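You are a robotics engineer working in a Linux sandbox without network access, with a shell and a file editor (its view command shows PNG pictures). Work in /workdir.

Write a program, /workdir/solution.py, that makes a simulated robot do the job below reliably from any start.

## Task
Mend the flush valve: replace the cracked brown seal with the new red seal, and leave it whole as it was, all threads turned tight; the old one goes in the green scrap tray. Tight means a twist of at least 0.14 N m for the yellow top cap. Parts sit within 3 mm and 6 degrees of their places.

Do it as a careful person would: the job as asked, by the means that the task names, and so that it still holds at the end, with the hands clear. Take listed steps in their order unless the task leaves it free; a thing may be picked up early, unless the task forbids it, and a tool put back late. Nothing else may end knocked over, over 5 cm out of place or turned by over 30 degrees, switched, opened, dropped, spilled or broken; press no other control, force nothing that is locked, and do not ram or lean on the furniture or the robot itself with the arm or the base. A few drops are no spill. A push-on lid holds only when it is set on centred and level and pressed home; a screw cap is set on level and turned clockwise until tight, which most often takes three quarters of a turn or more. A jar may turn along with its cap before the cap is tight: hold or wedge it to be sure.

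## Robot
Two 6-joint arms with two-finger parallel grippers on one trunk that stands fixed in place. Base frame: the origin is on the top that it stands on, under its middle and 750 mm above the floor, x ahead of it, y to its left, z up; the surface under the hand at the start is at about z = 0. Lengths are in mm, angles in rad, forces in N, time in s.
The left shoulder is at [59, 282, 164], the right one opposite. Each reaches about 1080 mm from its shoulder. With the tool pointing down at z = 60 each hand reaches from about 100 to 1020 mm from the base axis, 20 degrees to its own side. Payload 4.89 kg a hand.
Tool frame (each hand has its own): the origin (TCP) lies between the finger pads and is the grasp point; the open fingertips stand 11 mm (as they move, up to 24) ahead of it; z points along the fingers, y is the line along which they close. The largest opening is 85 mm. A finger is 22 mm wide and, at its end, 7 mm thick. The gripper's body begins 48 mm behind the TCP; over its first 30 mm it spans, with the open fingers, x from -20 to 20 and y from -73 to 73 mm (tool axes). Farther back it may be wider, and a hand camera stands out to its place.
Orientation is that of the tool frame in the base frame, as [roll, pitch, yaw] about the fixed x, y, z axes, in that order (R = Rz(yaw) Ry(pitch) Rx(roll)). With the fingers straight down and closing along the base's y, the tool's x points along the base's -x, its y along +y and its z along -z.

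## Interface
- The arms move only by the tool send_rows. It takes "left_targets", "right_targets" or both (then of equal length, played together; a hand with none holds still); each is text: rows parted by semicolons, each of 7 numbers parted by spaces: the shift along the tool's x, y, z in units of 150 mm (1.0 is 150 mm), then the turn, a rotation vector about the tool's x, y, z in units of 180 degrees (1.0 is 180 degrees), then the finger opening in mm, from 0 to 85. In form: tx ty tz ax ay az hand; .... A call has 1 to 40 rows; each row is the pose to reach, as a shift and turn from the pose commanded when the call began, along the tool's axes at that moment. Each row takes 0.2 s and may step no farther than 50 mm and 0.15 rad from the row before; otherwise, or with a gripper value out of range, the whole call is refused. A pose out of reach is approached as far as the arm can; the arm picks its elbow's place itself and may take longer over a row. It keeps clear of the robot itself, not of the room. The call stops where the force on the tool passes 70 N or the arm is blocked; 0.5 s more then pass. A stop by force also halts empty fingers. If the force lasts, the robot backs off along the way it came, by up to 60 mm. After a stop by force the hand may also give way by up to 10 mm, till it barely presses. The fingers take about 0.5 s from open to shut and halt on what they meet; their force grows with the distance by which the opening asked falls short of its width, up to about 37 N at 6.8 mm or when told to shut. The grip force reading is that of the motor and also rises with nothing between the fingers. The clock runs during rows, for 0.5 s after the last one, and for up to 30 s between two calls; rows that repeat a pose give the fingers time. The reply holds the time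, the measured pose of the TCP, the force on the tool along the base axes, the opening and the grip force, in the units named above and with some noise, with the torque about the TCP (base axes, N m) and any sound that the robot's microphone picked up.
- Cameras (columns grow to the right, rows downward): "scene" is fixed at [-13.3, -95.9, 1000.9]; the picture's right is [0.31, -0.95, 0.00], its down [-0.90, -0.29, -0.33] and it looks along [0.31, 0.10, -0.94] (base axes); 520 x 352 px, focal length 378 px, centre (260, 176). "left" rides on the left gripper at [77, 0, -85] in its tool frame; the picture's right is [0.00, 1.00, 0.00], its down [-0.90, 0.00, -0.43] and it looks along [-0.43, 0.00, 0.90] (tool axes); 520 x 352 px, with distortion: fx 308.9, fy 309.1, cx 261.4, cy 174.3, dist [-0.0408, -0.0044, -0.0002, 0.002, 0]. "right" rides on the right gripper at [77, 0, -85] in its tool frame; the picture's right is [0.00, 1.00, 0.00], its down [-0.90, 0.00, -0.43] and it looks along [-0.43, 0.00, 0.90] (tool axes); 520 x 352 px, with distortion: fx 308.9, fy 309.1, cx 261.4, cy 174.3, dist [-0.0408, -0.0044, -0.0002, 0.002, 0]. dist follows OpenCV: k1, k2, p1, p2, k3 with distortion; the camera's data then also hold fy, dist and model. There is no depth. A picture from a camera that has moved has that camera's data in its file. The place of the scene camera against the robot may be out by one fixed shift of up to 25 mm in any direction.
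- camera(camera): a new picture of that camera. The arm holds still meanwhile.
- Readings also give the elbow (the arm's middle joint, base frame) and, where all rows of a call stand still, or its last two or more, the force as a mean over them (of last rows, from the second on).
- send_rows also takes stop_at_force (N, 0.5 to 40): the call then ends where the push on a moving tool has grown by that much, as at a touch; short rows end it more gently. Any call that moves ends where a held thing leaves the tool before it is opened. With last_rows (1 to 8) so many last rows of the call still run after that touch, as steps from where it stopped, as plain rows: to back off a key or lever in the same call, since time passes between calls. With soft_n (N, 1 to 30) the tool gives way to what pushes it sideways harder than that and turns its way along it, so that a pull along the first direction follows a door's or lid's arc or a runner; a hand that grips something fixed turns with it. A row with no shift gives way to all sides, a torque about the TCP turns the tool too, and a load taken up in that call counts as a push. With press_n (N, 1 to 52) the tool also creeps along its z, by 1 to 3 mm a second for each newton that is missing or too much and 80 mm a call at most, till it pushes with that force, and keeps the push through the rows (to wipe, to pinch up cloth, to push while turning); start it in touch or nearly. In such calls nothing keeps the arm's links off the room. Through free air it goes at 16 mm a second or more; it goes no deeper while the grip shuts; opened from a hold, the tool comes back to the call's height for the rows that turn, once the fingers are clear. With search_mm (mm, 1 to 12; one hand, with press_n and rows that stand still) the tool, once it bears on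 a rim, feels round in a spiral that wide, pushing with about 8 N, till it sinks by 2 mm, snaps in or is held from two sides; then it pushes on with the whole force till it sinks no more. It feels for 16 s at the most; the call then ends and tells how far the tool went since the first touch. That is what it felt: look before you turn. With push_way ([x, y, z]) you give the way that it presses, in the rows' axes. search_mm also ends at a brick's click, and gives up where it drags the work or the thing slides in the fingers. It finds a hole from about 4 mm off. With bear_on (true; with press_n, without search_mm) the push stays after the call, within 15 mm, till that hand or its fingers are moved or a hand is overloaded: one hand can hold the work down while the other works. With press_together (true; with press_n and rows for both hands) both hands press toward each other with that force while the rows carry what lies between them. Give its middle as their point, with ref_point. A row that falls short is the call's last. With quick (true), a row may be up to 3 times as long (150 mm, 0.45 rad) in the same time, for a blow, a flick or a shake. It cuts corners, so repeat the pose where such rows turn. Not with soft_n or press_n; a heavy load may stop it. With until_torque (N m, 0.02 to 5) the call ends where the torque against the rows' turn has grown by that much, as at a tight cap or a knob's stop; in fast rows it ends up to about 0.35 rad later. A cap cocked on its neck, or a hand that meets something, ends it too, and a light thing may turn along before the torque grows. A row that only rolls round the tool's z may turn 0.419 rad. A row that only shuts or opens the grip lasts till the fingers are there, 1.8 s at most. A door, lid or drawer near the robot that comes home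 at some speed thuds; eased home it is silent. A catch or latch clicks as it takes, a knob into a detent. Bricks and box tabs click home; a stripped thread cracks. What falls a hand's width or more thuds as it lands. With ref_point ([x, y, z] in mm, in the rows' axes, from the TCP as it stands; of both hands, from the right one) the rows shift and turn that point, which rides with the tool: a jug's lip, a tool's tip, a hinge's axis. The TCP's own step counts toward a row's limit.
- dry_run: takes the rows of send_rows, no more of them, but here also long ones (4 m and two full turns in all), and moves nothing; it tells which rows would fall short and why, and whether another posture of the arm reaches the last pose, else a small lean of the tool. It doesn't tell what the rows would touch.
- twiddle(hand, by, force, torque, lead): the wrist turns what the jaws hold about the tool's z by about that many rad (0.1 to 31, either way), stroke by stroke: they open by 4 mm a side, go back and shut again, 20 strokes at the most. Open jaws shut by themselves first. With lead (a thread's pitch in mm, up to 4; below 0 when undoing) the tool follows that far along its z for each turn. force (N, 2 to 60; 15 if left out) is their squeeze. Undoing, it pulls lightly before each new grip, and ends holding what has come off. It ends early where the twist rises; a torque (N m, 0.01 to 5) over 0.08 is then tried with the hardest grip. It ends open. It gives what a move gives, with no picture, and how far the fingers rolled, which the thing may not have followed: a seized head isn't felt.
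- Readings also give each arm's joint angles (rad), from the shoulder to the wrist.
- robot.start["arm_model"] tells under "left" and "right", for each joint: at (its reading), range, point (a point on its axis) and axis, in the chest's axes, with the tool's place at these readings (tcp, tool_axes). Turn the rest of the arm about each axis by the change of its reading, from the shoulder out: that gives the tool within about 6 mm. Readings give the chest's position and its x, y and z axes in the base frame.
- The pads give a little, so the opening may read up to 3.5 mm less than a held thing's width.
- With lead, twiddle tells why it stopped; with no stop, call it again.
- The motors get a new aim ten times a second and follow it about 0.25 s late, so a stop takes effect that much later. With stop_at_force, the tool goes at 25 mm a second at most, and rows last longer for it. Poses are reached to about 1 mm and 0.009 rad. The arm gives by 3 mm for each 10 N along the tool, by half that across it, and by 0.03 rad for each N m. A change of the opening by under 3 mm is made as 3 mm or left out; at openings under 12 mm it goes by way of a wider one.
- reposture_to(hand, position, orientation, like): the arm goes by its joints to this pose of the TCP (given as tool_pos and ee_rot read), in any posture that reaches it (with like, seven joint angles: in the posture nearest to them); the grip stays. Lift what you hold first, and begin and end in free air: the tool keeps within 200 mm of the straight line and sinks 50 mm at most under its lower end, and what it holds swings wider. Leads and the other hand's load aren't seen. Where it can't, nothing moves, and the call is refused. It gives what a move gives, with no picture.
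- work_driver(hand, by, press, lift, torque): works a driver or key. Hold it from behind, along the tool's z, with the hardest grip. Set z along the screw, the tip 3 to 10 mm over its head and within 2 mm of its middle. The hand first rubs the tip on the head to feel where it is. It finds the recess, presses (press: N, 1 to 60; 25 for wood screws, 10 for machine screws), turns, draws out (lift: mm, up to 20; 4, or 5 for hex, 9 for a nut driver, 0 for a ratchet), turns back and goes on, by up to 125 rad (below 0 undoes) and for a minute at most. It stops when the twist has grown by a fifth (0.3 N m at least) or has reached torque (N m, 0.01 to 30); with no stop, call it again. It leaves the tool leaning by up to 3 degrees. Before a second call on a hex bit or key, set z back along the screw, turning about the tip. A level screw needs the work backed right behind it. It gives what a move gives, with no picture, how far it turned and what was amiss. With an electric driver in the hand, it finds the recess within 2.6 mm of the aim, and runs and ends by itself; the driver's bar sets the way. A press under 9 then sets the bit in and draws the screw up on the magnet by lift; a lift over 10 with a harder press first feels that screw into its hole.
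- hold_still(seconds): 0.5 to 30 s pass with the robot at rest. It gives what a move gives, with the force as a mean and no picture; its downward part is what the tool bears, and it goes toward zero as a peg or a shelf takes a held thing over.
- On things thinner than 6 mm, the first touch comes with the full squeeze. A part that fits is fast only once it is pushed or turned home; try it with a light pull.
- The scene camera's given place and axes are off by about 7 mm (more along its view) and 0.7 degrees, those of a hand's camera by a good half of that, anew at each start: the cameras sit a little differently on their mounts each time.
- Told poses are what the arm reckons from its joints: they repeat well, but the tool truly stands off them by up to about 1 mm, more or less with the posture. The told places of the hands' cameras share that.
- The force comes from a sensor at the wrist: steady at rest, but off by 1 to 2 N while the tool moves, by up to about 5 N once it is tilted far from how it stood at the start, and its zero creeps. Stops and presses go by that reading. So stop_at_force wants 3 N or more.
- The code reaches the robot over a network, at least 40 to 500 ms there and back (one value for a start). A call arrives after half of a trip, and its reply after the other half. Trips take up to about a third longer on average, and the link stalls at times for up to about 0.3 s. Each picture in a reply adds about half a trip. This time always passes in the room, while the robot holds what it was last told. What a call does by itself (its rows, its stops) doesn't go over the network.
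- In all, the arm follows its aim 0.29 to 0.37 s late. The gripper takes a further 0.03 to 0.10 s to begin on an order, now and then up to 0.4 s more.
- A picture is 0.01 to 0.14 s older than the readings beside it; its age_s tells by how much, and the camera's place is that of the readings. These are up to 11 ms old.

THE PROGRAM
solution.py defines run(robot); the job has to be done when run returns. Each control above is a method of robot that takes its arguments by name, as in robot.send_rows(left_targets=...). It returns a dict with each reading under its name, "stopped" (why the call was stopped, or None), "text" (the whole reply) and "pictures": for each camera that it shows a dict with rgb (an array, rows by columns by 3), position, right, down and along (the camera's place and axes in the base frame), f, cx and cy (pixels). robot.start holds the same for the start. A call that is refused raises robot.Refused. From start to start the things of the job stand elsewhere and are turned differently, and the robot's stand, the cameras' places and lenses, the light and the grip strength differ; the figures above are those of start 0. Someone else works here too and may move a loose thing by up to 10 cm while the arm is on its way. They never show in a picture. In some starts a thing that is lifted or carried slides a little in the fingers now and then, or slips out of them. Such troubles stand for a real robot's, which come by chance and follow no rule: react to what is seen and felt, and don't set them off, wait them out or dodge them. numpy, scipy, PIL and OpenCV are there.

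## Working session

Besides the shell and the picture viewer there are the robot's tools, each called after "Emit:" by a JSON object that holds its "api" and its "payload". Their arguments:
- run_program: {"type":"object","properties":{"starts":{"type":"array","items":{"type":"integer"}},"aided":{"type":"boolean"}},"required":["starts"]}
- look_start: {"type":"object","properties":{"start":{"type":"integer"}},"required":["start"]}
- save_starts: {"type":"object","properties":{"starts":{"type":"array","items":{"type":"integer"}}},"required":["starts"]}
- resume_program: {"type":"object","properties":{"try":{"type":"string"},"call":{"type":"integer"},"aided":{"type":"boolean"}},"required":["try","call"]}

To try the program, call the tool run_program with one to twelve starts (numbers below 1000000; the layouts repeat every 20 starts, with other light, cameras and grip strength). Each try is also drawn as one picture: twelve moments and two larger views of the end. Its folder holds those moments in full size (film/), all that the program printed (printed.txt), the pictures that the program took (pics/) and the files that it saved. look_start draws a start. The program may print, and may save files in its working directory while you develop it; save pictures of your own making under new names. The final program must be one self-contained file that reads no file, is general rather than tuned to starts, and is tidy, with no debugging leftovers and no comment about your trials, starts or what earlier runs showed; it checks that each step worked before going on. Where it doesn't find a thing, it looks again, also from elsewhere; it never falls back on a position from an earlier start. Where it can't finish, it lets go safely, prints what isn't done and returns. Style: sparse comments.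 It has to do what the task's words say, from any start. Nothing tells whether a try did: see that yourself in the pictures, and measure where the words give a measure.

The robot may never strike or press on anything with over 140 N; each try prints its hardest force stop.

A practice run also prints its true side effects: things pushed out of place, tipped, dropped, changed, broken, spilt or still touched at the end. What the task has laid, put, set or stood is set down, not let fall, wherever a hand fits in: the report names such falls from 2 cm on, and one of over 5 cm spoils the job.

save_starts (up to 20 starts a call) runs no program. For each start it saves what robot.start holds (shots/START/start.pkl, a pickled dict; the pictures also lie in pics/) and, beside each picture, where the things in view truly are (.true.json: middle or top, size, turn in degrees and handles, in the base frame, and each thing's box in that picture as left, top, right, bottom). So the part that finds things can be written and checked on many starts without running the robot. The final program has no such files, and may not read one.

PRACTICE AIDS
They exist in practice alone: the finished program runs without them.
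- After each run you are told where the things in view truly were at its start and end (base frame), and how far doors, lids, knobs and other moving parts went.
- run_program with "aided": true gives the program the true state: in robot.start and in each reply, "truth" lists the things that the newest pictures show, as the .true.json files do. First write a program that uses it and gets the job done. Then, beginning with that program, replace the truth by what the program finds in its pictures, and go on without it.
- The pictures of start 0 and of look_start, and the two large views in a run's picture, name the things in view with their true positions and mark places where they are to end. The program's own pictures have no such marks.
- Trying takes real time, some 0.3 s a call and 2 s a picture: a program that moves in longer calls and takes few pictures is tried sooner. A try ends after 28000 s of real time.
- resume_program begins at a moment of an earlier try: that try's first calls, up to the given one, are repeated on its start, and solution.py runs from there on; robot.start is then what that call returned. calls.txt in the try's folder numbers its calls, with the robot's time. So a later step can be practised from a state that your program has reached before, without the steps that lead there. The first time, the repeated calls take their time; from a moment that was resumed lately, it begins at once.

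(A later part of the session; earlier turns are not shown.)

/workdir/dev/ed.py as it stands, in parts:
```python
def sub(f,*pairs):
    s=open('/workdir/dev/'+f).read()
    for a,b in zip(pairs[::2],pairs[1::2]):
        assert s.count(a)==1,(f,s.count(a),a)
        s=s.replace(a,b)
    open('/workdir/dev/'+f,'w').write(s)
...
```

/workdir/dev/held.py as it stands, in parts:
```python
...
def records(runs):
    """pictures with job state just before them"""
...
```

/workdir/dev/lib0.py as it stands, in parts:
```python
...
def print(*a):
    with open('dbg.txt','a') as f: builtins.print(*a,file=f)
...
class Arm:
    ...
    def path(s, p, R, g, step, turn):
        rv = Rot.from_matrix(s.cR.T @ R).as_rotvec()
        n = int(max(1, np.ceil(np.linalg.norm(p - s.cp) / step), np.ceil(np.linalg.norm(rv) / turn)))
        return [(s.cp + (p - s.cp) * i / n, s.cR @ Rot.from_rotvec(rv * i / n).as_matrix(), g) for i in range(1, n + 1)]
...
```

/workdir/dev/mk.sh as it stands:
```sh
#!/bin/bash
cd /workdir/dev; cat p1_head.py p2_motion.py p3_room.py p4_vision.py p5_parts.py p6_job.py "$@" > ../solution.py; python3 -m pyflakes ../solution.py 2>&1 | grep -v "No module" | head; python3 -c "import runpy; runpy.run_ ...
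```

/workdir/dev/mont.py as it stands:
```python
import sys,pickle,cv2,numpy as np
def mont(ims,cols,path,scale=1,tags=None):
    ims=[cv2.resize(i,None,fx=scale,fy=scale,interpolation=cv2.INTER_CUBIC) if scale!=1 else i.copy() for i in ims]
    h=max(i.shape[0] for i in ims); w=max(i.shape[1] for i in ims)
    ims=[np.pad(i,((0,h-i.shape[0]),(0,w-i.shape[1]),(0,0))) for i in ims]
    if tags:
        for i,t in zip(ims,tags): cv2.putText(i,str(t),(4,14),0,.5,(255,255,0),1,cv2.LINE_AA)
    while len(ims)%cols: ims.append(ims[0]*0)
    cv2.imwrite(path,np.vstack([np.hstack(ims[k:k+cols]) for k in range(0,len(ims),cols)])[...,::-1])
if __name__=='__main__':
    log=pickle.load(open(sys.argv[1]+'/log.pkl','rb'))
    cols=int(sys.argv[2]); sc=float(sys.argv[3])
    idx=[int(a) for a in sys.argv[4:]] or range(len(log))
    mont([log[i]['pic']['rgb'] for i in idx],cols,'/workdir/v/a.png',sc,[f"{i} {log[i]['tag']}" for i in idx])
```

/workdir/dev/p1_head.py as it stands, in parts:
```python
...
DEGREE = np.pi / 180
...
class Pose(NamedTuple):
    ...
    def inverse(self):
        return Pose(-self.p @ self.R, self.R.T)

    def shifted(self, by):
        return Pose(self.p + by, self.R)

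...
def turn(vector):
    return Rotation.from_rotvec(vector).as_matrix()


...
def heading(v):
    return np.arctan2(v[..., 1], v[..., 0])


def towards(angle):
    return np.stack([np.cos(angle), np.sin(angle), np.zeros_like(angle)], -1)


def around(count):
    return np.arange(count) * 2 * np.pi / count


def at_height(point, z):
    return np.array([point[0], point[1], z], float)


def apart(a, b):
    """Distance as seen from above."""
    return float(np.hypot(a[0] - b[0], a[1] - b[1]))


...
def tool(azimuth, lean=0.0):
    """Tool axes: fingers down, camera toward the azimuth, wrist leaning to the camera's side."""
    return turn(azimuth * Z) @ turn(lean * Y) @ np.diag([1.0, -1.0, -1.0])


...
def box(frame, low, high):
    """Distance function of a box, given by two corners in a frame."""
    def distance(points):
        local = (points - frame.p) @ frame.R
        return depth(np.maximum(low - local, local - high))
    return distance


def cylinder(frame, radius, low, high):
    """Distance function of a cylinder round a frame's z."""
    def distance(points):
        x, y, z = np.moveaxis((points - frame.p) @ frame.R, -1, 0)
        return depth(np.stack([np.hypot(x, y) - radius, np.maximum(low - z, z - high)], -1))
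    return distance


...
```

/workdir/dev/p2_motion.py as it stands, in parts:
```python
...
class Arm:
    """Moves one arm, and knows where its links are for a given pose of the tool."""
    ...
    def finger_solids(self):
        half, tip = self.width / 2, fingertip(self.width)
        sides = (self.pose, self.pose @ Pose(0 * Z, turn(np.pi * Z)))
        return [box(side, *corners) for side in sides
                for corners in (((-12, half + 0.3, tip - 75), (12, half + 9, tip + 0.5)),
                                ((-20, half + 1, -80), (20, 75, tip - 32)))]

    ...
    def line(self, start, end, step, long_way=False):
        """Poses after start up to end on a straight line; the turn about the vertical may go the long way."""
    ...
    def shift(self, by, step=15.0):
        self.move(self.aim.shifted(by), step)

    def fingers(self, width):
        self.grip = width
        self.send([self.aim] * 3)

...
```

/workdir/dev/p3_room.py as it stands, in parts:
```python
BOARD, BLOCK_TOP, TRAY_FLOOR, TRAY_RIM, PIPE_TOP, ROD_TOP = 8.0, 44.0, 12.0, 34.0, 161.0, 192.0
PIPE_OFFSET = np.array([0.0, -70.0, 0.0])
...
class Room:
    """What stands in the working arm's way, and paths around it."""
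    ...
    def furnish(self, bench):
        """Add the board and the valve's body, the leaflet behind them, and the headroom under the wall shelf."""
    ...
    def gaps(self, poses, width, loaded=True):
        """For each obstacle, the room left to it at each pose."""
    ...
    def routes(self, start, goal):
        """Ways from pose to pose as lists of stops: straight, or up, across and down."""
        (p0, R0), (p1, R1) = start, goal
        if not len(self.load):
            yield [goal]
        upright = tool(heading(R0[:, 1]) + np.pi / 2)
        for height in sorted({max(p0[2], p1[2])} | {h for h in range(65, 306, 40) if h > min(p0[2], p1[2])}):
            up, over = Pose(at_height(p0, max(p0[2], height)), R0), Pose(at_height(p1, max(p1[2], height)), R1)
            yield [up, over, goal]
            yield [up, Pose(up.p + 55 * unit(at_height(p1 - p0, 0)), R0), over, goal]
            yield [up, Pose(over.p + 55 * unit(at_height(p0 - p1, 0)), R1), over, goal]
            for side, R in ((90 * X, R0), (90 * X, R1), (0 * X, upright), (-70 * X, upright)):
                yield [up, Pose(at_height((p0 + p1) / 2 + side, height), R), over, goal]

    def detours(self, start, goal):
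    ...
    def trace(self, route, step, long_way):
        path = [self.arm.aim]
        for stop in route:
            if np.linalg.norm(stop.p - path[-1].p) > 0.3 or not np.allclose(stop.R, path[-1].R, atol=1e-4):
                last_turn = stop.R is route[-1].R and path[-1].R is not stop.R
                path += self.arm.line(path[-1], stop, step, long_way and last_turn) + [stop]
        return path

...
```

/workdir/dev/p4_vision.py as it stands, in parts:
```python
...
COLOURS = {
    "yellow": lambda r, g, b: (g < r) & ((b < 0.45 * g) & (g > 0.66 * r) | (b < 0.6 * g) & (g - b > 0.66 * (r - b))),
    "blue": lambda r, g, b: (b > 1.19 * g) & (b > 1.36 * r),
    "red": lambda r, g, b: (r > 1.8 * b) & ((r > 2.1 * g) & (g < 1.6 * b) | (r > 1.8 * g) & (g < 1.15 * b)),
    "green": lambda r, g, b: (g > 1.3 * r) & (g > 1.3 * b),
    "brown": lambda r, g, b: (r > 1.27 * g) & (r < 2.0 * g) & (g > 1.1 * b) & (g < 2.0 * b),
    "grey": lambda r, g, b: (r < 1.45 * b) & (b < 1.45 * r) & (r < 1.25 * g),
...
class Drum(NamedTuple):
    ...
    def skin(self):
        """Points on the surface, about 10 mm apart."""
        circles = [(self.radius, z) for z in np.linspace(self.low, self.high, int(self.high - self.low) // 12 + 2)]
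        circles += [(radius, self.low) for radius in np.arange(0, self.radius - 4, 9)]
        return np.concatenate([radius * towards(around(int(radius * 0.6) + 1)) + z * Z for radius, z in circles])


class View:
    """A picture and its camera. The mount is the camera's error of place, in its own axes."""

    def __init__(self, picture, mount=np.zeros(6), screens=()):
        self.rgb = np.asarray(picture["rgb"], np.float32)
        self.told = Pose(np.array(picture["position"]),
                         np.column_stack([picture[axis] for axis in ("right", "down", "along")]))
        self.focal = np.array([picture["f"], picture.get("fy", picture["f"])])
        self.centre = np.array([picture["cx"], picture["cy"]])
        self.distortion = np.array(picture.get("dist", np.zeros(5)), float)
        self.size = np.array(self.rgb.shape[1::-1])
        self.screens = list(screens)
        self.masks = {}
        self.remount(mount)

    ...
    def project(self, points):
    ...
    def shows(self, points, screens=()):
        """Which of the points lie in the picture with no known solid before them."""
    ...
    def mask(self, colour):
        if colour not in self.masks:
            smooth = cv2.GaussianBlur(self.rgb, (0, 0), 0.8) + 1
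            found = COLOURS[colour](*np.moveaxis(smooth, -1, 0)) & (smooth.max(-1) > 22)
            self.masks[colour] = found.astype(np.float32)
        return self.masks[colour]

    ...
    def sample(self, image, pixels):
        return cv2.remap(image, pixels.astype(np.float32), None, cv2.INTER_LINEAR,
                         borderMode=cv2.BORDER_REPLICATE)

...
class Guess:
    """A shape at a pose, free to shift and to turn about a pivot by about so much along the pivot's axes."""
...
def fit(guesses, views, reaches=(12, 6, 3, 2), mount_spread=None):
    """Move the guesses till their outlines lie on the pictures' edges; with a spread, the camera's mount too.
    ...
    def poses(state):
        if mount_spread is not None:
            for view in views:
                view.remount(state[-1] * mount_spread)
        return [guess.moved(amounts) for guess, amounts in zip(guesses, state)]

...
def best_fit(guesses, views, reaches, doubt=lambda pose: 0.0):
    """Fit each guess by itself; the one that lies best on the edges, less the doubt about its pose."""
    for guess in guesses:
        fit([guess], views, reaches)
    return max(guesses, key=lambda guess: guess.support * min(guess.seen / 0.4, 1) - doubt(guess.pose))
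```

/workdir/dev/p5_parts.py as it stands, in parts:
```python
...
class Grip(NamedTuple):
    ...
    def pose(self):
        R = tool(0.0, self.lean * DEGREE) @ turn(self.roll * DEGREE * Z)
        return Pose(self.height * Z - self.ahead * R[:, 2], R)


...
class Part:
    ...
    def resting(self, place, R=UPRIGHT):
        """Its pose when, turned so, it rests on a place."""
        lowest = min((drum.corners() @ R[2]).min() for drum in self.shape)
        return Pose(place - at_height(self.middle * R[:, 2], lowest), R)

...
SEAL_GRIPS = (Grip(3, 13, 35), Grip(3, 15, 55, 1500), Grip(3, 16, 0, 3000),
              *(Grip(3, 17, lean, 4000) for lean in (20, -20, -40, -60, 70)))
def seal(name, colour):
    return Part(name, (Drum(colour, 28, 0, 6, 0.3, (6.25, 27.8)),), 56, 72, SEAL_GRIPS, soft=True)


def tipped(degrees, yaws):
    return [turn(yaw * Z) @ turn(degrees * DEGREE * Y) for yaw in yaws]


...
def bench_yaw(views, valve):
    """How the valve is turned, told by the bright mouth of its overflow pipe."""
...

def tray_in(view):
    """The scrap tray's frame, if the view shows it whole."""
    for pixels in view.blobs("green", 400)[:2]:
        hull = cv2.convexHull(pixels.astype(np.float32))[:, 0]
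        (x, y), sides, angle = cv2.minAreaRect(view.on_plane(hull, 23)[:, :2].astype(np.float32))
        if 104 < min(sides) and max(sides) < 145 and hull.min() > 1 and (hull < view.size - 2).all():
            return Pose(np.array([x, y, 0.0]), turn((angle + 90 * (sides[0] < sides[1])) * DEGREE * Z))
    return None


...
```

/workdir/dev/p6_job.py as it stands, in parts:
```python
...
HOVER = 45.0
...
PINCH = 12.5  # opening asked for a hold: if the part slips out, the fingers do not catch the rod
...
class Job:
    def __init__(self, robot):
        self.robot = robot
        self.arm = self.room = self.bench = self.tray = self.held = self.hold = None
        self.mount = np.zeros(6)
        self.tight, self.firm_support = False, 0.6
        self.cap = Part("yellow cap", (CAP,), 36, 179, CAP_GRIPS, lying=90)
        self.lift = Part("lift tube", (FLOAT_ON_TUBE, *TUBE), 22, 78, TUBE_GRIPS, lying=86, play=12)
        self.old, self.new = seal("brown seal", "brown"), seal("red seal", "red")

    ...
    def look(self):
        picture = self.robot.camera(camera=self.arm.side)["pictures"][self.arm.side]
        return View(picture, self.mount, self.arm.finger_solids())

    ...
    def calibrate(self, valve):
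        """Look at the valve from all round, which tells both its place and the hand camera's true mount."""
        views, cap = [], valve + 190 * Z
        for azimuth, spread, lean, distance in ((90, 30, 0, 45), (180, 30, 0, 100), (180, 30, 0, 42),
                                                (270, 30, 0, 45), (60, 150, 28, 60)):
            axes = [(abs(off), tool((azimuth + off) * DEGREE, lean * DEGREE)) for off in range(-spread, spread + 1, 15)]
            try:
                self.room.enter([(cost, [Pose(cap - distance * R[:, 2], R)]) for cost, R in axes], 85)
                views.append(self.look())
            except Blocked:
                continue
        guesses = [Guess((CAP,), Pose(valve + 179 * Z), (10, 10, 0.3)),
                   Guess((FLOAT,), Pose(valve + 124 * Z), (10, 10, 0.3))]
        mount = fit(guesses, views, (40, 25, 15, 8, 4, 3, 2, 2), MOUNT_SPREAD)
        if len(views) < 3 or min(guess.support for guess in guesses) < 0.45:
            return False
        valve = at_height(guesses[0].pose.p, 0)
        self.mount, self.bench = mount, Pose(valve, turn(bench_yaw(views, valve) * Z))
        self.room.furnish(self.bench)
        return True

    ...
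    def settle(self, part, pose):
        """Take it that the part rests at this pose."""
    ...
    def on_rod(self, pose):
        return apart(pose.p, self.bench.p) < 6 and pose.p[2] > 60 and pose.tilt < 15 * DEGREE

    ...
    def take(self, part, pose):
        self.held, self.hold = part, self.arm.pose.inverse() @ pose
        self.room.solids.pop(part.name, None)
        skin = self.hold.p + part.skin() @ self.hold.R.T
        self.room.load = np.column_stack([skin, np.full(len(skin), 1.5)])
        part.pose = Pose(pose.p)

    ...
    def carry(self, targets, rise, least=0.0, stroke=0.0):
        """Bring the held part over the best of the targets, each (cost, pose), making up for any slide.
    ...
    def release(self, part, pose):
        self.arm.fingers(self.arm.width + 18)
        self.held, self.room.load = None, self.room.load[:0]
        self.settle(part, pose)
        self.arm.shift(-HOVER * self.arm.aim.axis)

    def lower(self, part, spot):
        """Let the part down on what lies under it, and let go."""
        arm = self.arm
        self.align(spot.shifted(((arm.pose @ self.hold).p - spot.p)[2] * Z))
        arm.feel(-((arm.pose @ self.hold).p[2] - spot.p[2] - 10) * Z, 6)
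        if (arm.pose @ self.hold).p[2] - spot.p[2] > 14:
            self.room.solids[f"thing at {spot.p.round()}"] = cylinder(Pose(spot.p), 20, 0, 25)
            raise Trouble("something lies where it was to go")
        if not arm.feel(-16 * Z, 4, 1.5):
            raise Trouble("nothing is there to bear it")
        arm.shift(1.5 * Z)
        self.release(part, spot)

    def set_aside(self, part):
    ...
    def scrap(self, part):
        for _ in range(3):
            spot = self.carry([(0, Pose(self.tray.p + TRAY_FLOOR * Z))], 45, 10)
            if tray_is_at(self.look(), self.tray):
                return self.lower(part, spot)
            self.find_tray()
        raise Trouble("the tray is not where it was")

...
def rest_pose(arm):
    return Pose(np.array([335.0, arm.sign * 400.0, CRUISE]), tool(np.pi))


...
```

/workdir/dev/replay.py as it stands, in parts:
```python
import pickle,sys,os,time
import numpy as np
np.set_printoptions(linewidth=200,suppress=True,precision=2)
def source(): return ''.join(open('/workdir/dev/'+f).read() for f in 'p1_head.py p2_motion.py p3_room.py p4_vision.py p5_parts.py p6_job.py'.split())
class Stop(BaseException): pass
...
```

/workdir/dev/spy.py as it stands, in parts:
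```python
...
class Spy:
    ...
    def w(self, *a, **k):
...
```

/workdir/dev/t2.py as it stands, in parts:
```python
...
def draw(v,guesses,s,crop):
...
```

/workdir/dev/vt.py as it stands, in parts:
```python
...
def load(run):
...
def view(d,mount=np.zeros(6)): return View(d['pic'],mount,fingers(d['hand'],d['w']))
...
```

View /workdir/v/a.png

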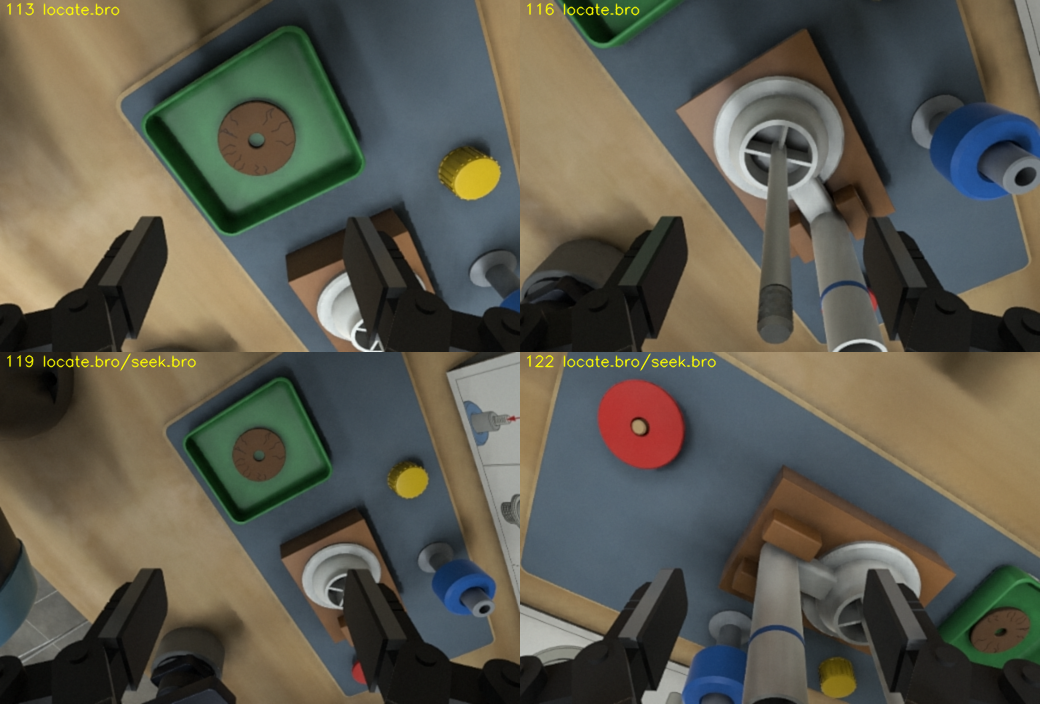

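```bash
cd /workdir/dev; cat > t10.py <<'E'
from t2 import *
ims=[];tags=[]
for d in records(['025_start106']):
    if d['i'] in (113,137):
        v=View(d['pic'],d['mount']); c=np.array(d['truth']['cracked brown seal']['centre'])
        s=seal('b','brown')
        g=Guess(s.shape,Pose(c-3*Z),(6,6,.5)); fit([g],[v],(5,3,2)); print(g.support,g.seen,g.pose.p)
        ims.append(draw(v,[g],3,130)); px=v.project(c).astype(int)
        m=v.mask('brown')[px[1]-65:px[1]+65,px[0]-65:px[0]+65]; ims.append(cv2.resize(np.dstack([m*255]*3).astype(np.uint8),None,fx=3,fy=3,interpolation=0))
        print(v.rgb[px[1]+15,px[0]+20:px[0]+45:2].astype(int).tolist())
mont(ims,4,'/workdir/v/a.png',.8)
E
python3 t10.py
```

```text
0.44329896907790406 1.0 [238.86 206.33  11.68]
[[103, 77, 56], [103, 78, 57], [103, 78, 56], [103, 78, 56], [102, 76, 56], [104, 78, 57], [102, 78, 56], [102, 79, 57], [94, 77, 55], [87, 99, 74], [96, 132, 104], [89, 129, 101], [91, 131, 102]]
0.5247524752522301 1.0 [239.58 207.79  11.36]
[[78, 60, 41], [77, 57, 41], [76, 58, 43], [73, 56, 42], [70, 53, 38], [69, 52, 40], [57, 41, 29], [70, 54, 40], [71, 56, 41], [37, 41, 23], [31, 54, 33], [30, 60, 35], [35, 67, 39]]
```

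View /workdir/v/a.png

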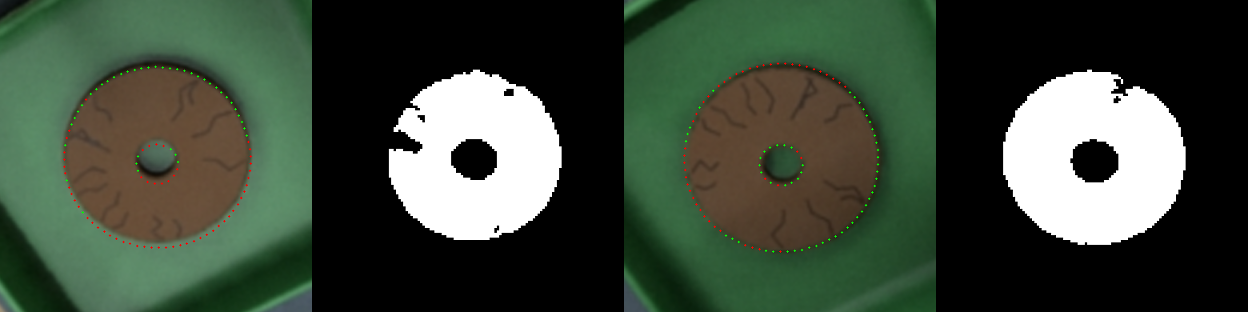

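```bash
cd /workdir/dev; cat > t11.py <<'E'
from t2 import *
import collections
runs=sorted(os.path.basename(p) for p in glob.glob('/workdir/runs/0[12][0-9]_*') if os.path.exists(p+'/log.pkl'))
seen={}
for r in runs: seen[r.split('start')[1]]=r
out=collections.defaultdict(list)
for s,run in seen.items():
    acc=collections.defaultdict(list)
    for d in records([run]):
        v=None
        for n,(z,rad) in {'cracked brown seal':(3,20),'new red seal':(3,20),'yellow top cap':(11,10),'valve scrap':(0,42),'blue float':(17,21)}.items():
            t=d['truth'].get(n)
            if not t or t.get('tilt',0)>3 or len(acc[n])>=8: continue
            c=np.array(t.get('centre') or t.get('top'))
            if n.endswith('seal') and (c[2]>30 and 'pick' not in d['tag']): continue
            if np.linalg.norm(c-d['hand'].p)>200: continue
            v=v or View(d['pic'],d['mount'],fingers(d['hand'],d['w']))
            P=c+z*Z+rad*towards(around(24)); sh=v.shows(P)
            if sh.sum()<20: continue
            acc[n].append(np.median(v.sample(v.rgb,v.project(P[sh])[None])[0],0)+1)
    for n,a in acc.items():
        if a: a=np.array(a); out[n].append((s,np.median(a[:,0]/a[:,1]),np.median(a[:,1]/a[:,2]),np.median(a[:,0]/a[:,2]),np.median(a.max(1))))
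for n,a in out.items():
    A=np.array([x[1:] for x in a]); print(n,len(a))
    for k,l in enumerate(('r/g','g/b','r/b','max')): print('  ',l,np.percentile(A[:,k],[0,5,50,95,100]).round(2),a[A[:,k].argmin()][0],a[A[:,k].argmax()][0])
E
python3 t11.py
```

```text
Traceback (most recent call last):
  File "/workdir/dev/t11.py", line 9, in <module>
    for d in records([run]):
             ~~~~~~~^^^^^^^
  File "/workdir/dev/held.py", line 13, in records
    yield dict(run=run,i=i,tag=l['tag'],pic=r['pictures']['left'],hand=hand,w=w,mount=l['mount'],truth={t['name']:t for t in r.get('truth',[])})
                                                                                      ~^^^^^^^^^
KeyError: 'mount'
```

```bash
cd /workdir/dev; sed -i "s/mount=l\['mount'\]/mount=l.get('mount',np.zeros(6))/" held.py; python3 t11.py
```

```text
yellow top cap 63
   r/g [1.16 1.2  1.25 1.33 1.43] 106 31
   g/b [3.6  4.21 5.33 6.26 6.4 ] 27 34
   r/b [4.55 5.33 6.85 8.11 8.28] 27 26
   max [128.62 146.32 172.12 203.74 217.47] 3 62
blue float 63
   r/g [0.54 0.61 0.68 0.86 1.07] 3 31
   g/b [0.7  0.77 0.87 1.09 1.48] 42 27
   r/b [0.45 0.53 0.68 0.84 1.49] 3 27
   max [ 63.69  68.11  83.8  105.7  108.38] 20 46
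cracked brown seal 59
   r/g [0.72 0.85 1.38 1.5  1.63] 63 31
   g/b [0.63 0.72 1.43 1.56 1.66] 44 31
   r/b [0.46 0.62 1.99 2.33 2.71] 44 31
   max [ 60.05  68.68  81.76 104.32 117.39] 24 43
new red seal 58
   r/g [2.18 2.44 2.83 3.33 3.53] 39 7
   g/b [0.98 1.05 1.12 1.19 1.26] 42 31
   r/b [2.38 2.6  3.22 3.88 4.26] 39 31
   max [127.06 133.61 158.75 185.81 191.07] 63 57
valve scrap 54
   r/g [0.48 0.5  0.62 0.69 0.72] 76 31
   g/b [1.47 1.49 1.67 1.99 2.31] 96 76
   r/b [0.85 0.93 1.04 1.14 1.31] 42 31
   max [ 53.93  61.1   86.58 106.9  111.18] 76 34
```

```bash
cd /workdir/dev; cat > t12.py <<'E'
from t2 import *
import held
runs=sorted(os.path.basename(p) for p in glob.glob('/workdir/runs/0[12][0-9]_*') if os.path.exists(p+'/log.pkl') and p[-12:]>'' and int(os.path.basename(p)[:3])>=13)
seen={}
for r in runs: seen[r.split('start')[1]]=r
cases=[]
for s,run in seen.items():
    k={}
    for d in records([run]):
        t=d['truth'].get('cracked brown seal')
        if t and t['tilt']<3 and d['tag'].endswith(('locate.bro','pick.bro')):
            kind='seat' if 70<t['centre'][2]<80 else 'tray' if 13<t['centre'][2]<17 else None
            if kind and k.get(kind,0)<2 and apart(t['centre'],d['hand'].p)<70: k[kind]=k.get(kind,0)+1; cases.append((s,kind,d))
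pickle.dump(cases,open('/tmp/brown.pkl','wb'))
E
python3 t12.py; cat > t13.py <<'E'
from t2 import *
cases=pickle.load(open('/tmp/brown.pkl','rb'))
for name,f in (('1.27',COLOURS['brown']),('1.2',lambda r,g,b:(r>1.2*g)&(r<2*g)&(g>1.1*b)&(g<2*b)),('1.15',lambda r,g,b:(r>1.15*g)&(r<2*g)&(r>1.4*b)&(g>1.05*b)&(g<2*b)),('1.1',lambda r,g,b:(r>1.1*g)&(r<2*g)&(r>1.4*b)&(g>1.05*b)&(g<2*b))):
    COLOURS['brown']=f; res={'seat':[],'tray':[]}
    for s,kind,d in cases:
        v=View(d['pic'],d['mount'],fingers(d['hand'],d['w'])); c=np.array(d['truth']['cracked brown seal']['centre'])
        scr=(cylinder(Pose(at_height(c,0)),6,0,192),cylinder(Pose(at_height(c,0)+PIPE_OFFSET),14,0,161)) if kind=='seat' else ()
        G=[best_fit([Guess(seal('b','brown').shape,Pose(c-3*Z+(1.5,-1,0)),(6,6,.5),screens=scr)],[v],r) for r in ((5,3,2),(16,8,4,3,2))]
        g=max(G,key=lambda g:g.support); res[kind].append((g.support,apart(g.pose.p,c),int(s)))
    for k,a in res.items():
        a=np.array(a); print(name,k,len(a),'sup',np.percentile(a[:,0],[0,5,20,50]).round(2),'err',np.percentile(a[:,1],[50,95,100]).round(1),a[a[:,0].argsort()[:5],2])
E
python3 t13.py
```

```text
1.27 seat 100 sup [0.66 0.73 0.8  0.92] err [0.7 1.3 1.7] [47. 35. 36. 31. 54.]
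1.27 tray 84 sup [0.45 0.84 0.9  0.97] err [0.7 1.3 2.7] [106. 106. 103.  57.  29.]
1.2 seat 100 sup [0.66 0.73 0.8  0.93] err [0.7 1.3 1.7] [47. 35. 36. 31. 54.]
1.2 tray 84 sup [0.88 0.94 0.97 0.99] err [0.7 1.3 1.4] [106.  82.  23.  23.  42.]
1.15 seat 100 sup [0.66 0.73 0.8  0.93] err [0.7 1.3 1.7] [47. 35. 36. 31. 54.]
1.15 tray 84 sup [0.92 0.95 0.97 0.99] err [0.7 1.3 1.4] [ 82.  21.  23. 106.  22.]
1.1 seat 100 sup [0.66 0.73 0.8  0.93] err [0.7 1.3 1.7] [47. 35. 36. 31. 54.]
1.1 tray 84 sup [0.92 0.96 0.97 0.99] err [0.7 1.3 1.4] [82. 21. 23. 22. 53.]
```

```bash
cd /workdir/dev; cat > t14.py <<'E'
from t2 import *
runs=sorted(os.path.basename(p) for p in glob.glob('/workdir/runs/0[12][0-9]_*') if os.path.exists(p+'/log.pkl') and int(os.path.basename(p)[:3])>=13)
seen={}
for r in runs: seen[r.split('start')[1]]=r
rows=[];keep={}
for s,run in seen.items():
    W=[];C=[];B=[];D=[]
    for d in records([run]):
        if 'calibrate' in d['tag'] and 'yellow top cap' in d['truth']:
            D.append(d)
            v=View(d['pic'],d['mount']); c=np.array(d['truth']['yellow top cap']['centre']); V=at_height(c,0)
            W.append(v.sample(v.rgb,v.project(V+48*Z+39*towards(around(36)))[None])[0])
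            C.append(np.median(v.sample(v.rgb,v.project(c+11*Z+8*towards(around(12)))[None])[0],0))
            B.append(v.sample(v.rgb,v.project(V+158*Z+22*towards(around(24)))[None])[0])
        if d['i']>60: break
    if not W: continue
    keep[s]=D
    W=np.concatenate(W); lo=W.min(1); w=np.median((W/W[:,1:2])[lo>np.percentile(lo,70)],0)
    C=np.median(C,0); B=np.concatenate(B); B=np.median((B/B[:,1:2])[B[:,2]>1.2*B[:,0]],0)
    rows.append((int(s),w[0],w[2],C[0]/C[1],B[0],B[2]))
pickle.dump(keep,open('/tmp/calib.pkl','wb'))
A=np.array(rows); print(len(A))
for n,x in (('white r',A[:,1]),('white b',A[:,2]),('cap r/g',A[:,3]),('cap norm',A[:,3]/A[:,1]),('blue b/g',A[:,5]),('blue norm',A[:,5]/A[:,2])):
    print(n,np.percentile(x,[0,5,50,95,100]).round(3),x.std().round(3),A[x.argmin(),0],A[x.argmax(),0])
E
python3 t14.py
```

```text
54
white r [0.96 1.01 1.04 1.11 1.19] 0.035 106.0 31.0
white b [0.85 0.89 0.93 0.99 1.05] 0.033 31.0 42.0
cap r/g [1.16 1.21 1.25 1.33 1.42] 0.041 106.0 31.0
cap norm [1.17 1.19 1.2  1.22 1.23] 0.009 53.0 63.0
blue b/g [1.48 1.54 1.62 1.74 1.87] 0.068 31.0 42.0
blue norm [1.62 1.69 1.76 1.8  1.81] 0.035 50.0 81.0
```

```bash
cd /workdir/runs/024_start103; wc calls.txt; ls pics | wc -l; ls pics | sed -n '1,200p' | grep png | tr '\n' ' ' | cut -c1-900; sed -n '88,150p' calls.txt | cut -c1-110
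```

```text
 352 1408 7176 calls.txt
196
000_left.png 000_right.png 000_scene.png 006_scene.png 011_left.png 014_left.png 018_left.png 021_left.png 025_left.png 029_left.png 030_left.png 033_left.png 037_left.png 040_left.png 044_left.png 048_left.png 051_left.png 060_left.png 062_left.png 064_left.png 065_left.png 069_left.png 079_left.png 082_left.png 086_left.png 089_left.png 091_left.png 095_left.png 105_left.png 108_left.png 113_left.png 117_left.png 119_left.png 133_left.png 142_left.png 143_left.png 147_left.png 150_left.png 153_left.png 155_left.png 161_left.png 170_left.png 171_left.png 175_left.png 178_left.png 181_left.png 184_left.png 189_left.png 199_left.png 200_left.png 203_left.png 206_left.png 209_left.png 211_left.png 217_left.png 226_left.png 227_left.png 231_left.png 234_left.png 237_left.png 239_left.png 244_left.png 254_left.png 255_left.png 258_left.png 261_left.png 265_left.png 267_left.png 272_left.png 
88 241.2 s send_rows
89 241.3 s camera
90 242.0 s dry_run
91 244.7 s send_rows
92 244.8 s camera
93 246.3 s dry_run
94 255.4 s send_rows
95 257.1 s send_rows
96 257.2 s camera
97 258.6 s send_rows
98 262.1 s send_rows
99 263.6 s send_rows
100 263.6 s camera
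101 266.6 s send_rows
102 266.7 s camera
103 279.9 s dry_run
104 280.0 s dry_run
105 280.1 s dry_run
106 281.0 s dry_run
107 281.1 s dry_run
108 281.2 s dry_run
109 283.3 s hold_still
110 284.6 s send_rows
111 287.4 s dry_run
112 296.1 s send_rows
113 297.2 s send_rows
114 297.3 s camera
115 298.7 s send_rows
116 301.0 s send_rows
117 302.1 s send_rows
118 303.4 s send_rows
119 304.9 s send_rows
120 306.8 s send_rows
121 307.5 s dry_run
122 310.3 s send_rows
123 310.4 s camera
124 310.7 s camera
125 311.2 s dry_run
126 316.5 s send_rows
127 316.6 s camera
128 317.5 s dry_run
129 323.4 s send_rows
130 323.4 s camera
131 327.1 s send_rows
132 328.6 s send_rows
133 328.7 s camera
134 330.3 s send_rows
135 330.4 s camera
136 332.6 s hold_still
137 334.1 s send_rows
138 335.7 s dry_run
139 337.8 s send_rows
140 337.9 s camera
141 339.3 s send_rows
142 341.3 s send_rows
143 343.9 s send_rows
144 345.2 s send_rows
145 346.6 s send_rows
146 348.6 s send_rows
147 349.1 s dry_run
148 351.2 s send_rows
149 351.3 s camera
150 351.5 s camera
```

```bash
cd /workdir/dev; cat ed.py; cat > res103.py <<'E'

import pickle
def run(robot):
    st = pickle.load(open('/workdir/runs/025_start103/log.pkl', 'rb'))[0]['rep']
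    class R:
        Refused = robot.Refused
        start = {**st, **{k: v for k, v in robot.start.items() if k != 'arm_model'}}
        def __getattr__(s, n):
            def call(**kw):
                r = getattr(robot, n)(**kw)
                if n == 'dry_run': print('DRY', r['text'][:330].replace('\n', ' '))
                return r
            return call
    rb = R(); job = Job(rb); job.arm = arm = Arm(rb, 'left'); arm.grip = PINCH
    job.room = Room(arm, Arm(rb, 'right')); job.bench = Pose(np.array([255., 195, 0])); job.room.furnish(job.bench)
    job.tray = Pose(np.array([240., 360, 0]))
    outside = box(job.tray, (-61, -56, 0), (61, 56, TRAY_RIM)); inside = box(job.tray, (-54, -49, TRAY_FLOOR), (54, 49, 200))
    job.room.solids["tray"] = lambda points: np.maximum(outside(points), -inside(points))
    job.settle(job.cap, Pose(np.array([366., 257, 8]))); job.settle(job.lift, Pose(np.array([366., 136, 8])))
    job.take(job.old, arm.pose @ SEAL_GRIPS[0].pose().inverse())
    print(arm.pose.p, np.degrees(arm.azimuth), robot.start['left_joint angles'])
    plan = job.room.plan
    def p(goal, ways):
        r = plan(goal, ways); print('PLAN', goal.p.round(), round(np.degrees(heading(goal.R[:, 1]) + np.pi / 2)), ways.__name__, r is not None); return r
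    job.room.plan = p
    try: job.carry([(0, Pose(job.tray.p + TRAY_FLOOR * Z))], 45, 10)
    except Trouble as e: print(e)
E
./mk.sh res103.py
```

```text
def sub(f,*pairs):
    s=open('/workdir/dev/'+f).read()
    for a,b in zip(pairs[::2],pairs[1::2]):
        assert s.count(a)==1,(f,s.count(a),a)
        s=s.replace(a,b)
    open('/workdir/dev/'+f,'w').write(s)
def cut(f,a,b,new):
    s=open('/workdir/dev/'+f).read(); i=s.index(a); j=s.index(b,i) if b else len(s)
    open('/workdir/dev/'+f,'w').write(s[:i]+new+s[j:])
```

Emit:
{"api": "resume_program", "payload": {"try": "024_start103", "call": 102}}

```text
start 103: the program ran to its end; ended at 292 s after 6 calls; force stops 0; side effects: valve seal worn is still touched; picture: runs/026_start103/film.png
truly, at the start (base frame, mm): new red seal middle [225.0, 5.0, 25.0], turned -90.0 degrees; grey lift tube middle [255.0, 195.0, 128.0], turned -90.0 degrees; blue float middle [255.0, 195.0, 141.0], turned -90.0 degrees; yellow top cap middle [255.0, 195.0, 190.0], turned -90.0 degrees; cracked brown seal middle [255.0, 195.0, 75.0], turned -90.0 degrees; valve scrap top [240.0, 360.0, 12.0], turned -90.0 degrees; small orange t-shirt middle [529.0, -396.0, 36.0], its own corners (two of the hem, then the upper outer ends) [[615.0, -382.0, 6.0], [537.0, -400.0, 5.0], [481.0, -297.0, 5.0], [586.0, -470.0, 5.0]], the middle of its top edge [439.0, -368.0, 6.0], 21% lying open; pale blue wash basin middle [530.0, -387.0, 50.0], turned -90.0 degrees; flush valve body middle [255.0, 176.0, 103.0], turned -90.0 degrees; green scrap tray middle [240.0, 360.0, 21.0], turned -90.0 degrees; valve repair board middle [285.0, 185.0, 31.0], turned -90.0 degrees; flush valve leaflet middle [563.0, 190.0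, 133.0], turned -89.0 degrees
truly, at the end (base frame, mm): grey lift tube middle [366.0, 136.0, 58.0], turned -89.0 degrees; blue float middle [366.0, 136.0, 71.0], turned -89.0 degrees; yellow top cap middle [366.0, 257.0, 19.0], turned 70.0 degrees; cracked brown seal middle [244.0, 363.0, 62.0], turned -89.0 degrees; valve scrap top [240.0, 360.0, 12.0], turned -90.0 degrees; green scrap tray middle [240.0, 360.0, 21.0], turned -90.0 degrees; flush valve body middle [254.0, 177.0, 103.0], turned -89.0 degrees; valve repair board middle [285.0, 185.0, 31.0], turned -90.0 degrees; clothes peg middle [282.0, -628.0, 110.0], turned -89.0 degrees; clothes peg jaw middle [271.0, -628.0, 110.0], turned to -0.0 degrees (shut 0.0, open 18.0); small orange t-shirt middle [529.0, -396.0, 36.0], its own corners (two of the hem, then the upper outer ends) [[615.0, -382.0, 6.0], [537.0, -400.0, 5.0], [481.0, -297.0, 5.0], [586.0, -470.0, 5.0]], the middle of its top edge [439.0, -368.0, 6.0], 21% lying open; pale blue wash basin middle [530.0, -387.0, 50.0], turned -90.0 degrees; flush valve leaflet middle [563.0, 190.0, 133.0], turned -89.0 degrees; peg tray middle [220.0, -720.0, 118.0], turned -90.0 degrees; scrubbing brush middle [481.0, -753.0, 142.0], turned 100.0 degrees
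truly, parts that move: clothes peg jaw turns from 0 (shut) to 18 (open) degrees: -0 at the start, -0 to -0 on the way, -0 at the end
[254.8 200.9 213.7] 60.214365560608236 [-0.136, -0.569, 0.0, 2.321, 1.347, 1.101, -2.325]
PLAN [247. 360.  71.] 0 routes False
PLAN [247. 358.  71.] -15 routes False
PLAN [246. 356.  71.] -30 routes False
PLAN [244. 366.  71.] 60 routes False
PLAN [247. 360.  71.] 0 detours False
PLAN [247. 358.  71.] -15 detours False
PLAN [246. 356.  71.] -30 detours False
DRY every row is in reach
PLAN [244. 366.  71.] 60 detours True
PLAN [250. 360.  72.] 0 routes False
PLAN [247. 352.  72.] -45 routes False
DRY every row is in reach
PLAN [246. 369.  72.] 60 routes True
```

```bash
cd /workdir/dev; cat > t15.py <<'E'
import pickle,glob,os,collections,re
c=collections.Counter()
for p in sorted(glob.glob('/workdir/runs/0[12][0-9]_*/log.pkl')):
    run=p.split('/')[-2]
    if int(run[:3])<15: continue
    log=pickle.load(open(p,'rb'))
    for l in log:
        if l['call']=='dry_run' and 'fall short' in l['rep']['text']:
            c[(int(run.split('start')[1])%20,l['tag'],re.sub(r'[-\d.]+','#',l['rep']['text'])[:260])]+=1
for k,v in c.most_common(14): print(v,k)
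E
python3 t15.py
cat > t16.py <<'E'
from held import *
st = pickle.load(open('/workdir/runs/025_start103/log.pkl', 'rb'))[0]['rep']
class R:
    start=st
    def dry_run(s,**k): return dict(text='')
def setup(V,az=60):
    rb=R(); job=Job(rb); job.arm=arm=Arm(rb,'left'); arm.grip=PINCH; arm.width=52; idle=Arm(rb,'right'); idle.aim=rest_pose(idle)
    V=np.array([*V,0.]); job.room=Room(arm,idle); job.bench=Pose(V); job.room.furnish(job.bench); job.tray=Pose(V+(-15,165,0))
    outside = box(job.tray, (-61, -56, 0), (61, 56, TRAY_RIM)); inside = box(job.tray, (-54, -49, TRAY_FLOOR), (54, 49, 200))
    job.room.solids["tray"] = lambda points: np.maximum(outside(points), -inside(points))
    job.settle(job.cap, Pose(V+(112,60,8))); job.settle(job.lift, Pose(V+(112,-60,8)))
    arm.aim=arm.pose=Pose(V+201*Z,turn(az*DEGREE*Z))@SEAL_GRIPS[0].pose(); job.take(job.old,Pose(V+201*Z,turn(az*DEGREE*Z))); return job
if __name__=='__main__':
    job=setup((255,195)); names=['spare','self','robot',*job.room.solids]
    for z in (22,57,120,200):
      print('z',z)
      for az in range(-180,180,30):
        hand=Pose(at_height(job.tray.p,z),turn(az*DEGREE*Z))@job.hold.inverse()
        hand=Pose(at_height(job.tray.p,z),turn(az*DEGREE*Z))@SEAL_GRIPS[0].pose()
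        g=job.room.gaps([hand],70,False)[:,0]; print(' ',az,names[g.argmin()],g.min().round(),end=';')
      print()
E
python3 t16.py
```

```text
18 (16, 'locate.yel/seek.yel', 'left hand would fall short: row #, # (row #: the arm would meet the other arm; short by # mm and # rad; no clear posture reaches the last pose from here; it does with the tool turned by [#, #, #] rad about the base axes)')
6 (16, 'get_bearings/seek.red', 'left hand would fall short: row #, # (row #: the arm would meet the other arm; short by # mm and # rad; no clear posture reaches the last pose from here; it does with the tool turned by [#, #, #] rad about the base axes)')
4 (16, 'locate.yel/seek.yel', 'left hand would fall short: row #, #, # (row #: the arm would meet the other arm; short by # mm and # rad; no clear posture reaches the last pose from here; it does with the tool turned by [#, #, #] rad about the base axes)')
3 (16, 'get_bearings/seek.red', 'left hand would fall short: row #, #, #, # (row #: the arm would meet the other arm; short by # mm and # rad; no clear posture reaches the last pose from here; it does with the tool turned by [#, #, #] rad about the base axes)')
3 (16, 'locate.yel/seek.yel', 'left hand would fall short: row #, #, #, #, # (row #: the arm would meet the other arm; short by # mm and # rad; no clear posture reaches the last pose from here; it does with the tool turned by [#, #, #] rad about the base axes)')
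2 (2, 'locate.bro', "left hand would fall short: row #, # (row #: the arm would meet the robot's body; short by # mm and # rad; another posture of the arm reaches the last pose)")
1 (16, 'locate.yel/seek.yel', 'left hand would fall short: row # (row #: the arm would meet the other arm; short by # mm and # rad; no clear posture reaches the last pose from here; it does with the tool turned by [#, #, #] rad about the base axes)')
1 (16, 'locate.yel/seek.yel', 'left hand would fall short: row #, #, #, #, #, #, # (row #: the arm would meet the other arm; short by # mm and # rad; no clear posture reaches the last pose from here; it does with the tool turned by [#, #, #] rad about the base axes)')
z 22
  -180 table -225.0;  -150 self -104.0;  -120 self -51.0;  -90 body -17.0;  -60 block -5.0;  -30 tray 2.0;  0 tray 2.0;  30 spare -13.0;  60 tray 3.0;  90 self -48.0;  120 self -97.0;  150 spare -168.0;
z 57
  -180 spare -147.0;  -150 self -75.0;  -120 self -25.0;  -90 rod 4.0;  -60 tray 19.0;  -30 tray 19.0;  0 tray 19.0;  30 spare -13.0;  60 self 12.0;  90 self -61.0;  120 self -89.0;  150 spare -168.0;
z 120
  -180 spare -147.0;  -150 self -41.0;  -120 spare 27.0;  -90 rod 4.0;  -60 rod 39.0;  -30 rod 70.0;  0 spare 21.0;  30 spare -13.0;  60 self -8.0;  90 self -73.0;  120 self -82.0;  150 spare -168.0;
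z 200
  -180 spare -147.0;  -150 spare -36.0;  -120 self 57.0;  -90 rod 34.0;  -60 rod 57.0;  -30 spare 71.0;  0 spare 21.0;  30 spare -13.0;  60 self -4.0;  90 self -51.0;  120 spare -62.0;  150 spare -168.0;
```

```bash
cd /workdir/dev; nproc; cat > t17.py <<'E'
from t16 import *
import multiprocessing as mp, time
def follow(arm,poses): arm.aim=arm.pose=poses[-1]
Arm.follow=follow; Job.check_hold=lambda s: False; Job.look=lambda s: None
import t16, held
class Done(Exception): pass
def stop(*a): raise Done
Job.lower=stop; Job.align=stop; held.tray_is_at=lambda *a: True
def case(a):
    V,kind,az=a; job=setup(V); arm=job.arm; V=job.bench.p; room=job.room
    job.held=None; room.load=room.load[:0]
    ped=Pose(V+(-30,-190,22)); room.solids['pedestal']=cylinder(ped,15,-20,-1); job.settle(job.new,ped)
    part={'old':job.old,'new':job.new,'tube_off':job.lift,'tube_on':job.lift,'cap_off':job.cap,'cap_on':job.cap}[kind]
    if kind=='old': job.settle(job.old,Pose(V+72*Z))
    if kind=='tube_off': job.settle(job.lift,Pose(V+78*Z))
    if kind.startswith('cap'): job.settle(job.lift,Pose(V+78*Z))
    if kind=='cap_off': job.settle(job.cap,Pose(V+179*Z))
    rise=max(ROD_TOP+9-part.pose.p[2],15) if job.on_rod(part.pose) else 30
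    P=Pose(part.pose.p,turn(az*DEGREE*Z)); hand=P@part.grips[0].pose()
    if room.gaps([hand.shifted(-HOVER*hand.axis),hand,hand.shifted(rise*Z)],part.width+18,False).min()<=0: return None
    arm.aim=arm.pose=hand.shifted(rise*Z); arm.width=part.width-3; job.take(part,P.shifted(rise*Z)); t=time.process_time()
    try: {'old':job.scrap,'new':job.slide_on,'tube_on':job.slide_on,'cap_on':job.screw_on}.get(kind,job.set_aside)(part)
    except Done: ok=True
    except Blocked: ok=False
    return ok,time.process_time()-t,(arm.pose@job.hold).tilt
if __name__=='__main__':
    Vs=[(155,45),(205,45),(255,195),(255,95),(305,95),(305,45),(255,45),(258,198),(252,192)]
    kinds=sys.argv[1:] or ['old','new','tube_off','tube_on','cap_off','cap_on']
    A=[(V,k,az) for k in kinds for V in Vs for az in range(-180,180,15)]
    with mp.Pool() as p: res=p.map(case,A,4)
    for k in kinds:
        r=[(a,x) for a,x in zip(A,res) if a[1]==k and x]
        print(k,len(r),'tmax',round(max(x[1] for a,x in r),1),'tilted',sum(x[2]>.1 for a,x in r),'FAIL',[(a[0],a[2]) for a,x in r if not x[0]])
E
OMP_NUM_THREADS=1 OPENBLAS_NUM_THREADS=1 timeout 560 python3 t17.py
```

```text
2
```

```bash
cd /workdir/dev; sed -i 's/range(-180,180,15)\]/range(-180,180,int(os.environ.get("STEP",30)))]/' t17.py; time OMP_NUM_THREADS=1 OPENBLAS_NUM_THREADS=1 timeout 560 python3 t17.py old
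```

```text
old 47 tmax 19.9 tilted 0 FAIL []
real	1m16.888s
user	2m19.826s
sys	0m9.057s
```

```bash
cd /workdir/dev; python3 - <<'E'
from ed import *
sub('p3_room.py',
'''        upright = tool(heading(R0[:, 1]) + np.pi / 2)
''','''        plumb0, plumb1 = (tool(heading(R[:, 1]) + np.pi / 2) for R in (R0, R1))
''',
'''            for side, R in ((90 * X, R0), (90 * X, R1), (0 * X, upright), (-70 * X, upright)):
                yield [up, Pose(at_height((p0 + p1) / 2 + side, height), R), over, goal]
''','''            for side, R in ((90 * X, R0), (90 * X, R1), (0 * X, plumb0), (-70 * X, plumb0)):
                yield [up, Pose((up.p + over.p) / 2 + side, R), over, goal]
            if min(R0[2, 2], R1[2, 2]) > -0.95:
                for first, second in ((up, over), (up, up), (over, over)):
                    yield [up, Pose(first.p, plumb0), Pose(second.p, plumb1), over, goal]
''',
'''                last_turn = stop.R is route[-1].R and path[-1].R is not stop.R
                path += self.arm.line(path[-1], stop, step, long_way and last_turn) + [stop]
''','''                path += self.arm.line(path[-1], stop, step, long_way) + [stop]
''')
sub('p6_job.py',
'''            spot = self.carry([(0, Pose(self.tray.p + TRAY_FLOOR * Z))], 45, 10)
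''','''            floor = self.tray.p + TRAY_FLOOR * Z
            targets = [(0, Pose(floor)), *((2000, part.resting(floor, R)) for R in tipped(30, around(6)))]
            spot = self.carry(targets, 45, 10)
''',
'''        arm.shift(1.5 * Z)
        self.release(part, spot)
''','''        arm.shift(1.5 * Z)
        self.release(part, Pose(spot.p + (part.skin() @ spot.R[2]).min() * Z) if part.soft else spot)
''',
'''        self.mount = np.zeros(6)
''','''        self.mount, self.balance = np.zeros(6), np.ones(3)
''',
'''View(picture, self.mount, self.arm.finger_solids())''','''View(picture, self.mount, self.arm.finger_solids(), self.balance)''',
'''        self.mount, self.bench = mount, Pose(valve, turn(bench_yaw(views, valve) * Z))
''','''        self.mount, self.balance = mount, colour_balance(views, valve)
        self.bench = Pose(valve, turn(bench_yaw(views, valve) * Z))
''')
sub('p4_vision.py',
'''mount=np.zeros(6), screens=()):
        self.rgb = np.asarray(picture["rgb"], np.float32)
''','''mount=np.zeros(6), screens=(), balance=1.0):
        self.rgb = np.float32(np.asarray(picture["rgb"]) * balance)
''','(r > 1.27 * g) & (r < 2.0 * g)','(r > 1.2 * g) & (r < 2.0 * g)')
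sub('p5_parts.py','''def tray_in(view):''','''def colour_balance(views, valve):
    """Gains for red, green and blue that give the valve's white flange the same tint in any light."""
    flange = valve + 48 * Z + 39 * towards(around(36))
    colours = np.concatenate([view.sample(view.rgb, view.project(flange)[None])[0] for view in views]) + 1
    white = colours[colours.min(1) >= np.percentile(colours.min(1), 70)]
    return np.clip((1.04, 1.0, 0.93) / np.median(white / white[:, 1:2], 0), 0.8, 1.25)


def tray_in(view):''')
E
time OMP_NUM_THREADS=1 OPENBLAS_NUM_THREADS=1 timeout 560 python3 t17.py old
```

```text
old 47 tmax 5.3 tilted 0 FAIL []
real	0m38.376s
user	1m10.437s
sys	0m1.093s
```

```bash
cd /workdir/dev; (OMP_NUM_THREADS=1 OPENBLAS_NUM_THREADS=1 python3 t17.py new tube_off tube_on cap_off cap_on > t17.out 2>&1 &) ; cd ../runs/024_start109; grep -n camera calls.txt | awk '{print $1}' | cut -d: -f2 | tr '\n' ' '; ls pics/*.png | sed 's/pics.//;s/_left.png//' | tr '\n' ' '; cat pics/$(ls pics | grep json | tail -1)
```

```text
5 9 12 15 18 21 24 25 28 31 34 37 40 43 49 51 53 54 57 66 69 72 75 77 80 89 92 95 98 100 103 104 113 114 117 120 123 125 128 156 184 212 241 250 253 256 258 261 271 274 277 280 282 285 295 298 301 304 306 310 321 324 325 000 000_right.png 000_scene.png 006_scene.png 011 014 018 022 025 030 031 034 038 042 046 050 053 062 064 066 067 071 081 084 088 091 093 097 107 110 114 117 119 123 124 133 134 138 141 145 147 150 180 210 240 271 281 284 287 289 292 303 306 309 312 314 318 328 332 335 338 340 344 357 360 361 {"position": [171.3, 246.6, 229.6], "right": [0.4985, 0.8669, 0.0022], "down": [0.7816, -0.4506, 0.4313], "along": [0.3749, -0.2133, -0.9021], "f": 308.9, "cx": 261.4, "cy": 174.3, "fy": 309.1, "dist": [-0.0408, -0.0044, -0.0002, 0.002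, 0], "model": "radial", "age_s": 0.033}
```

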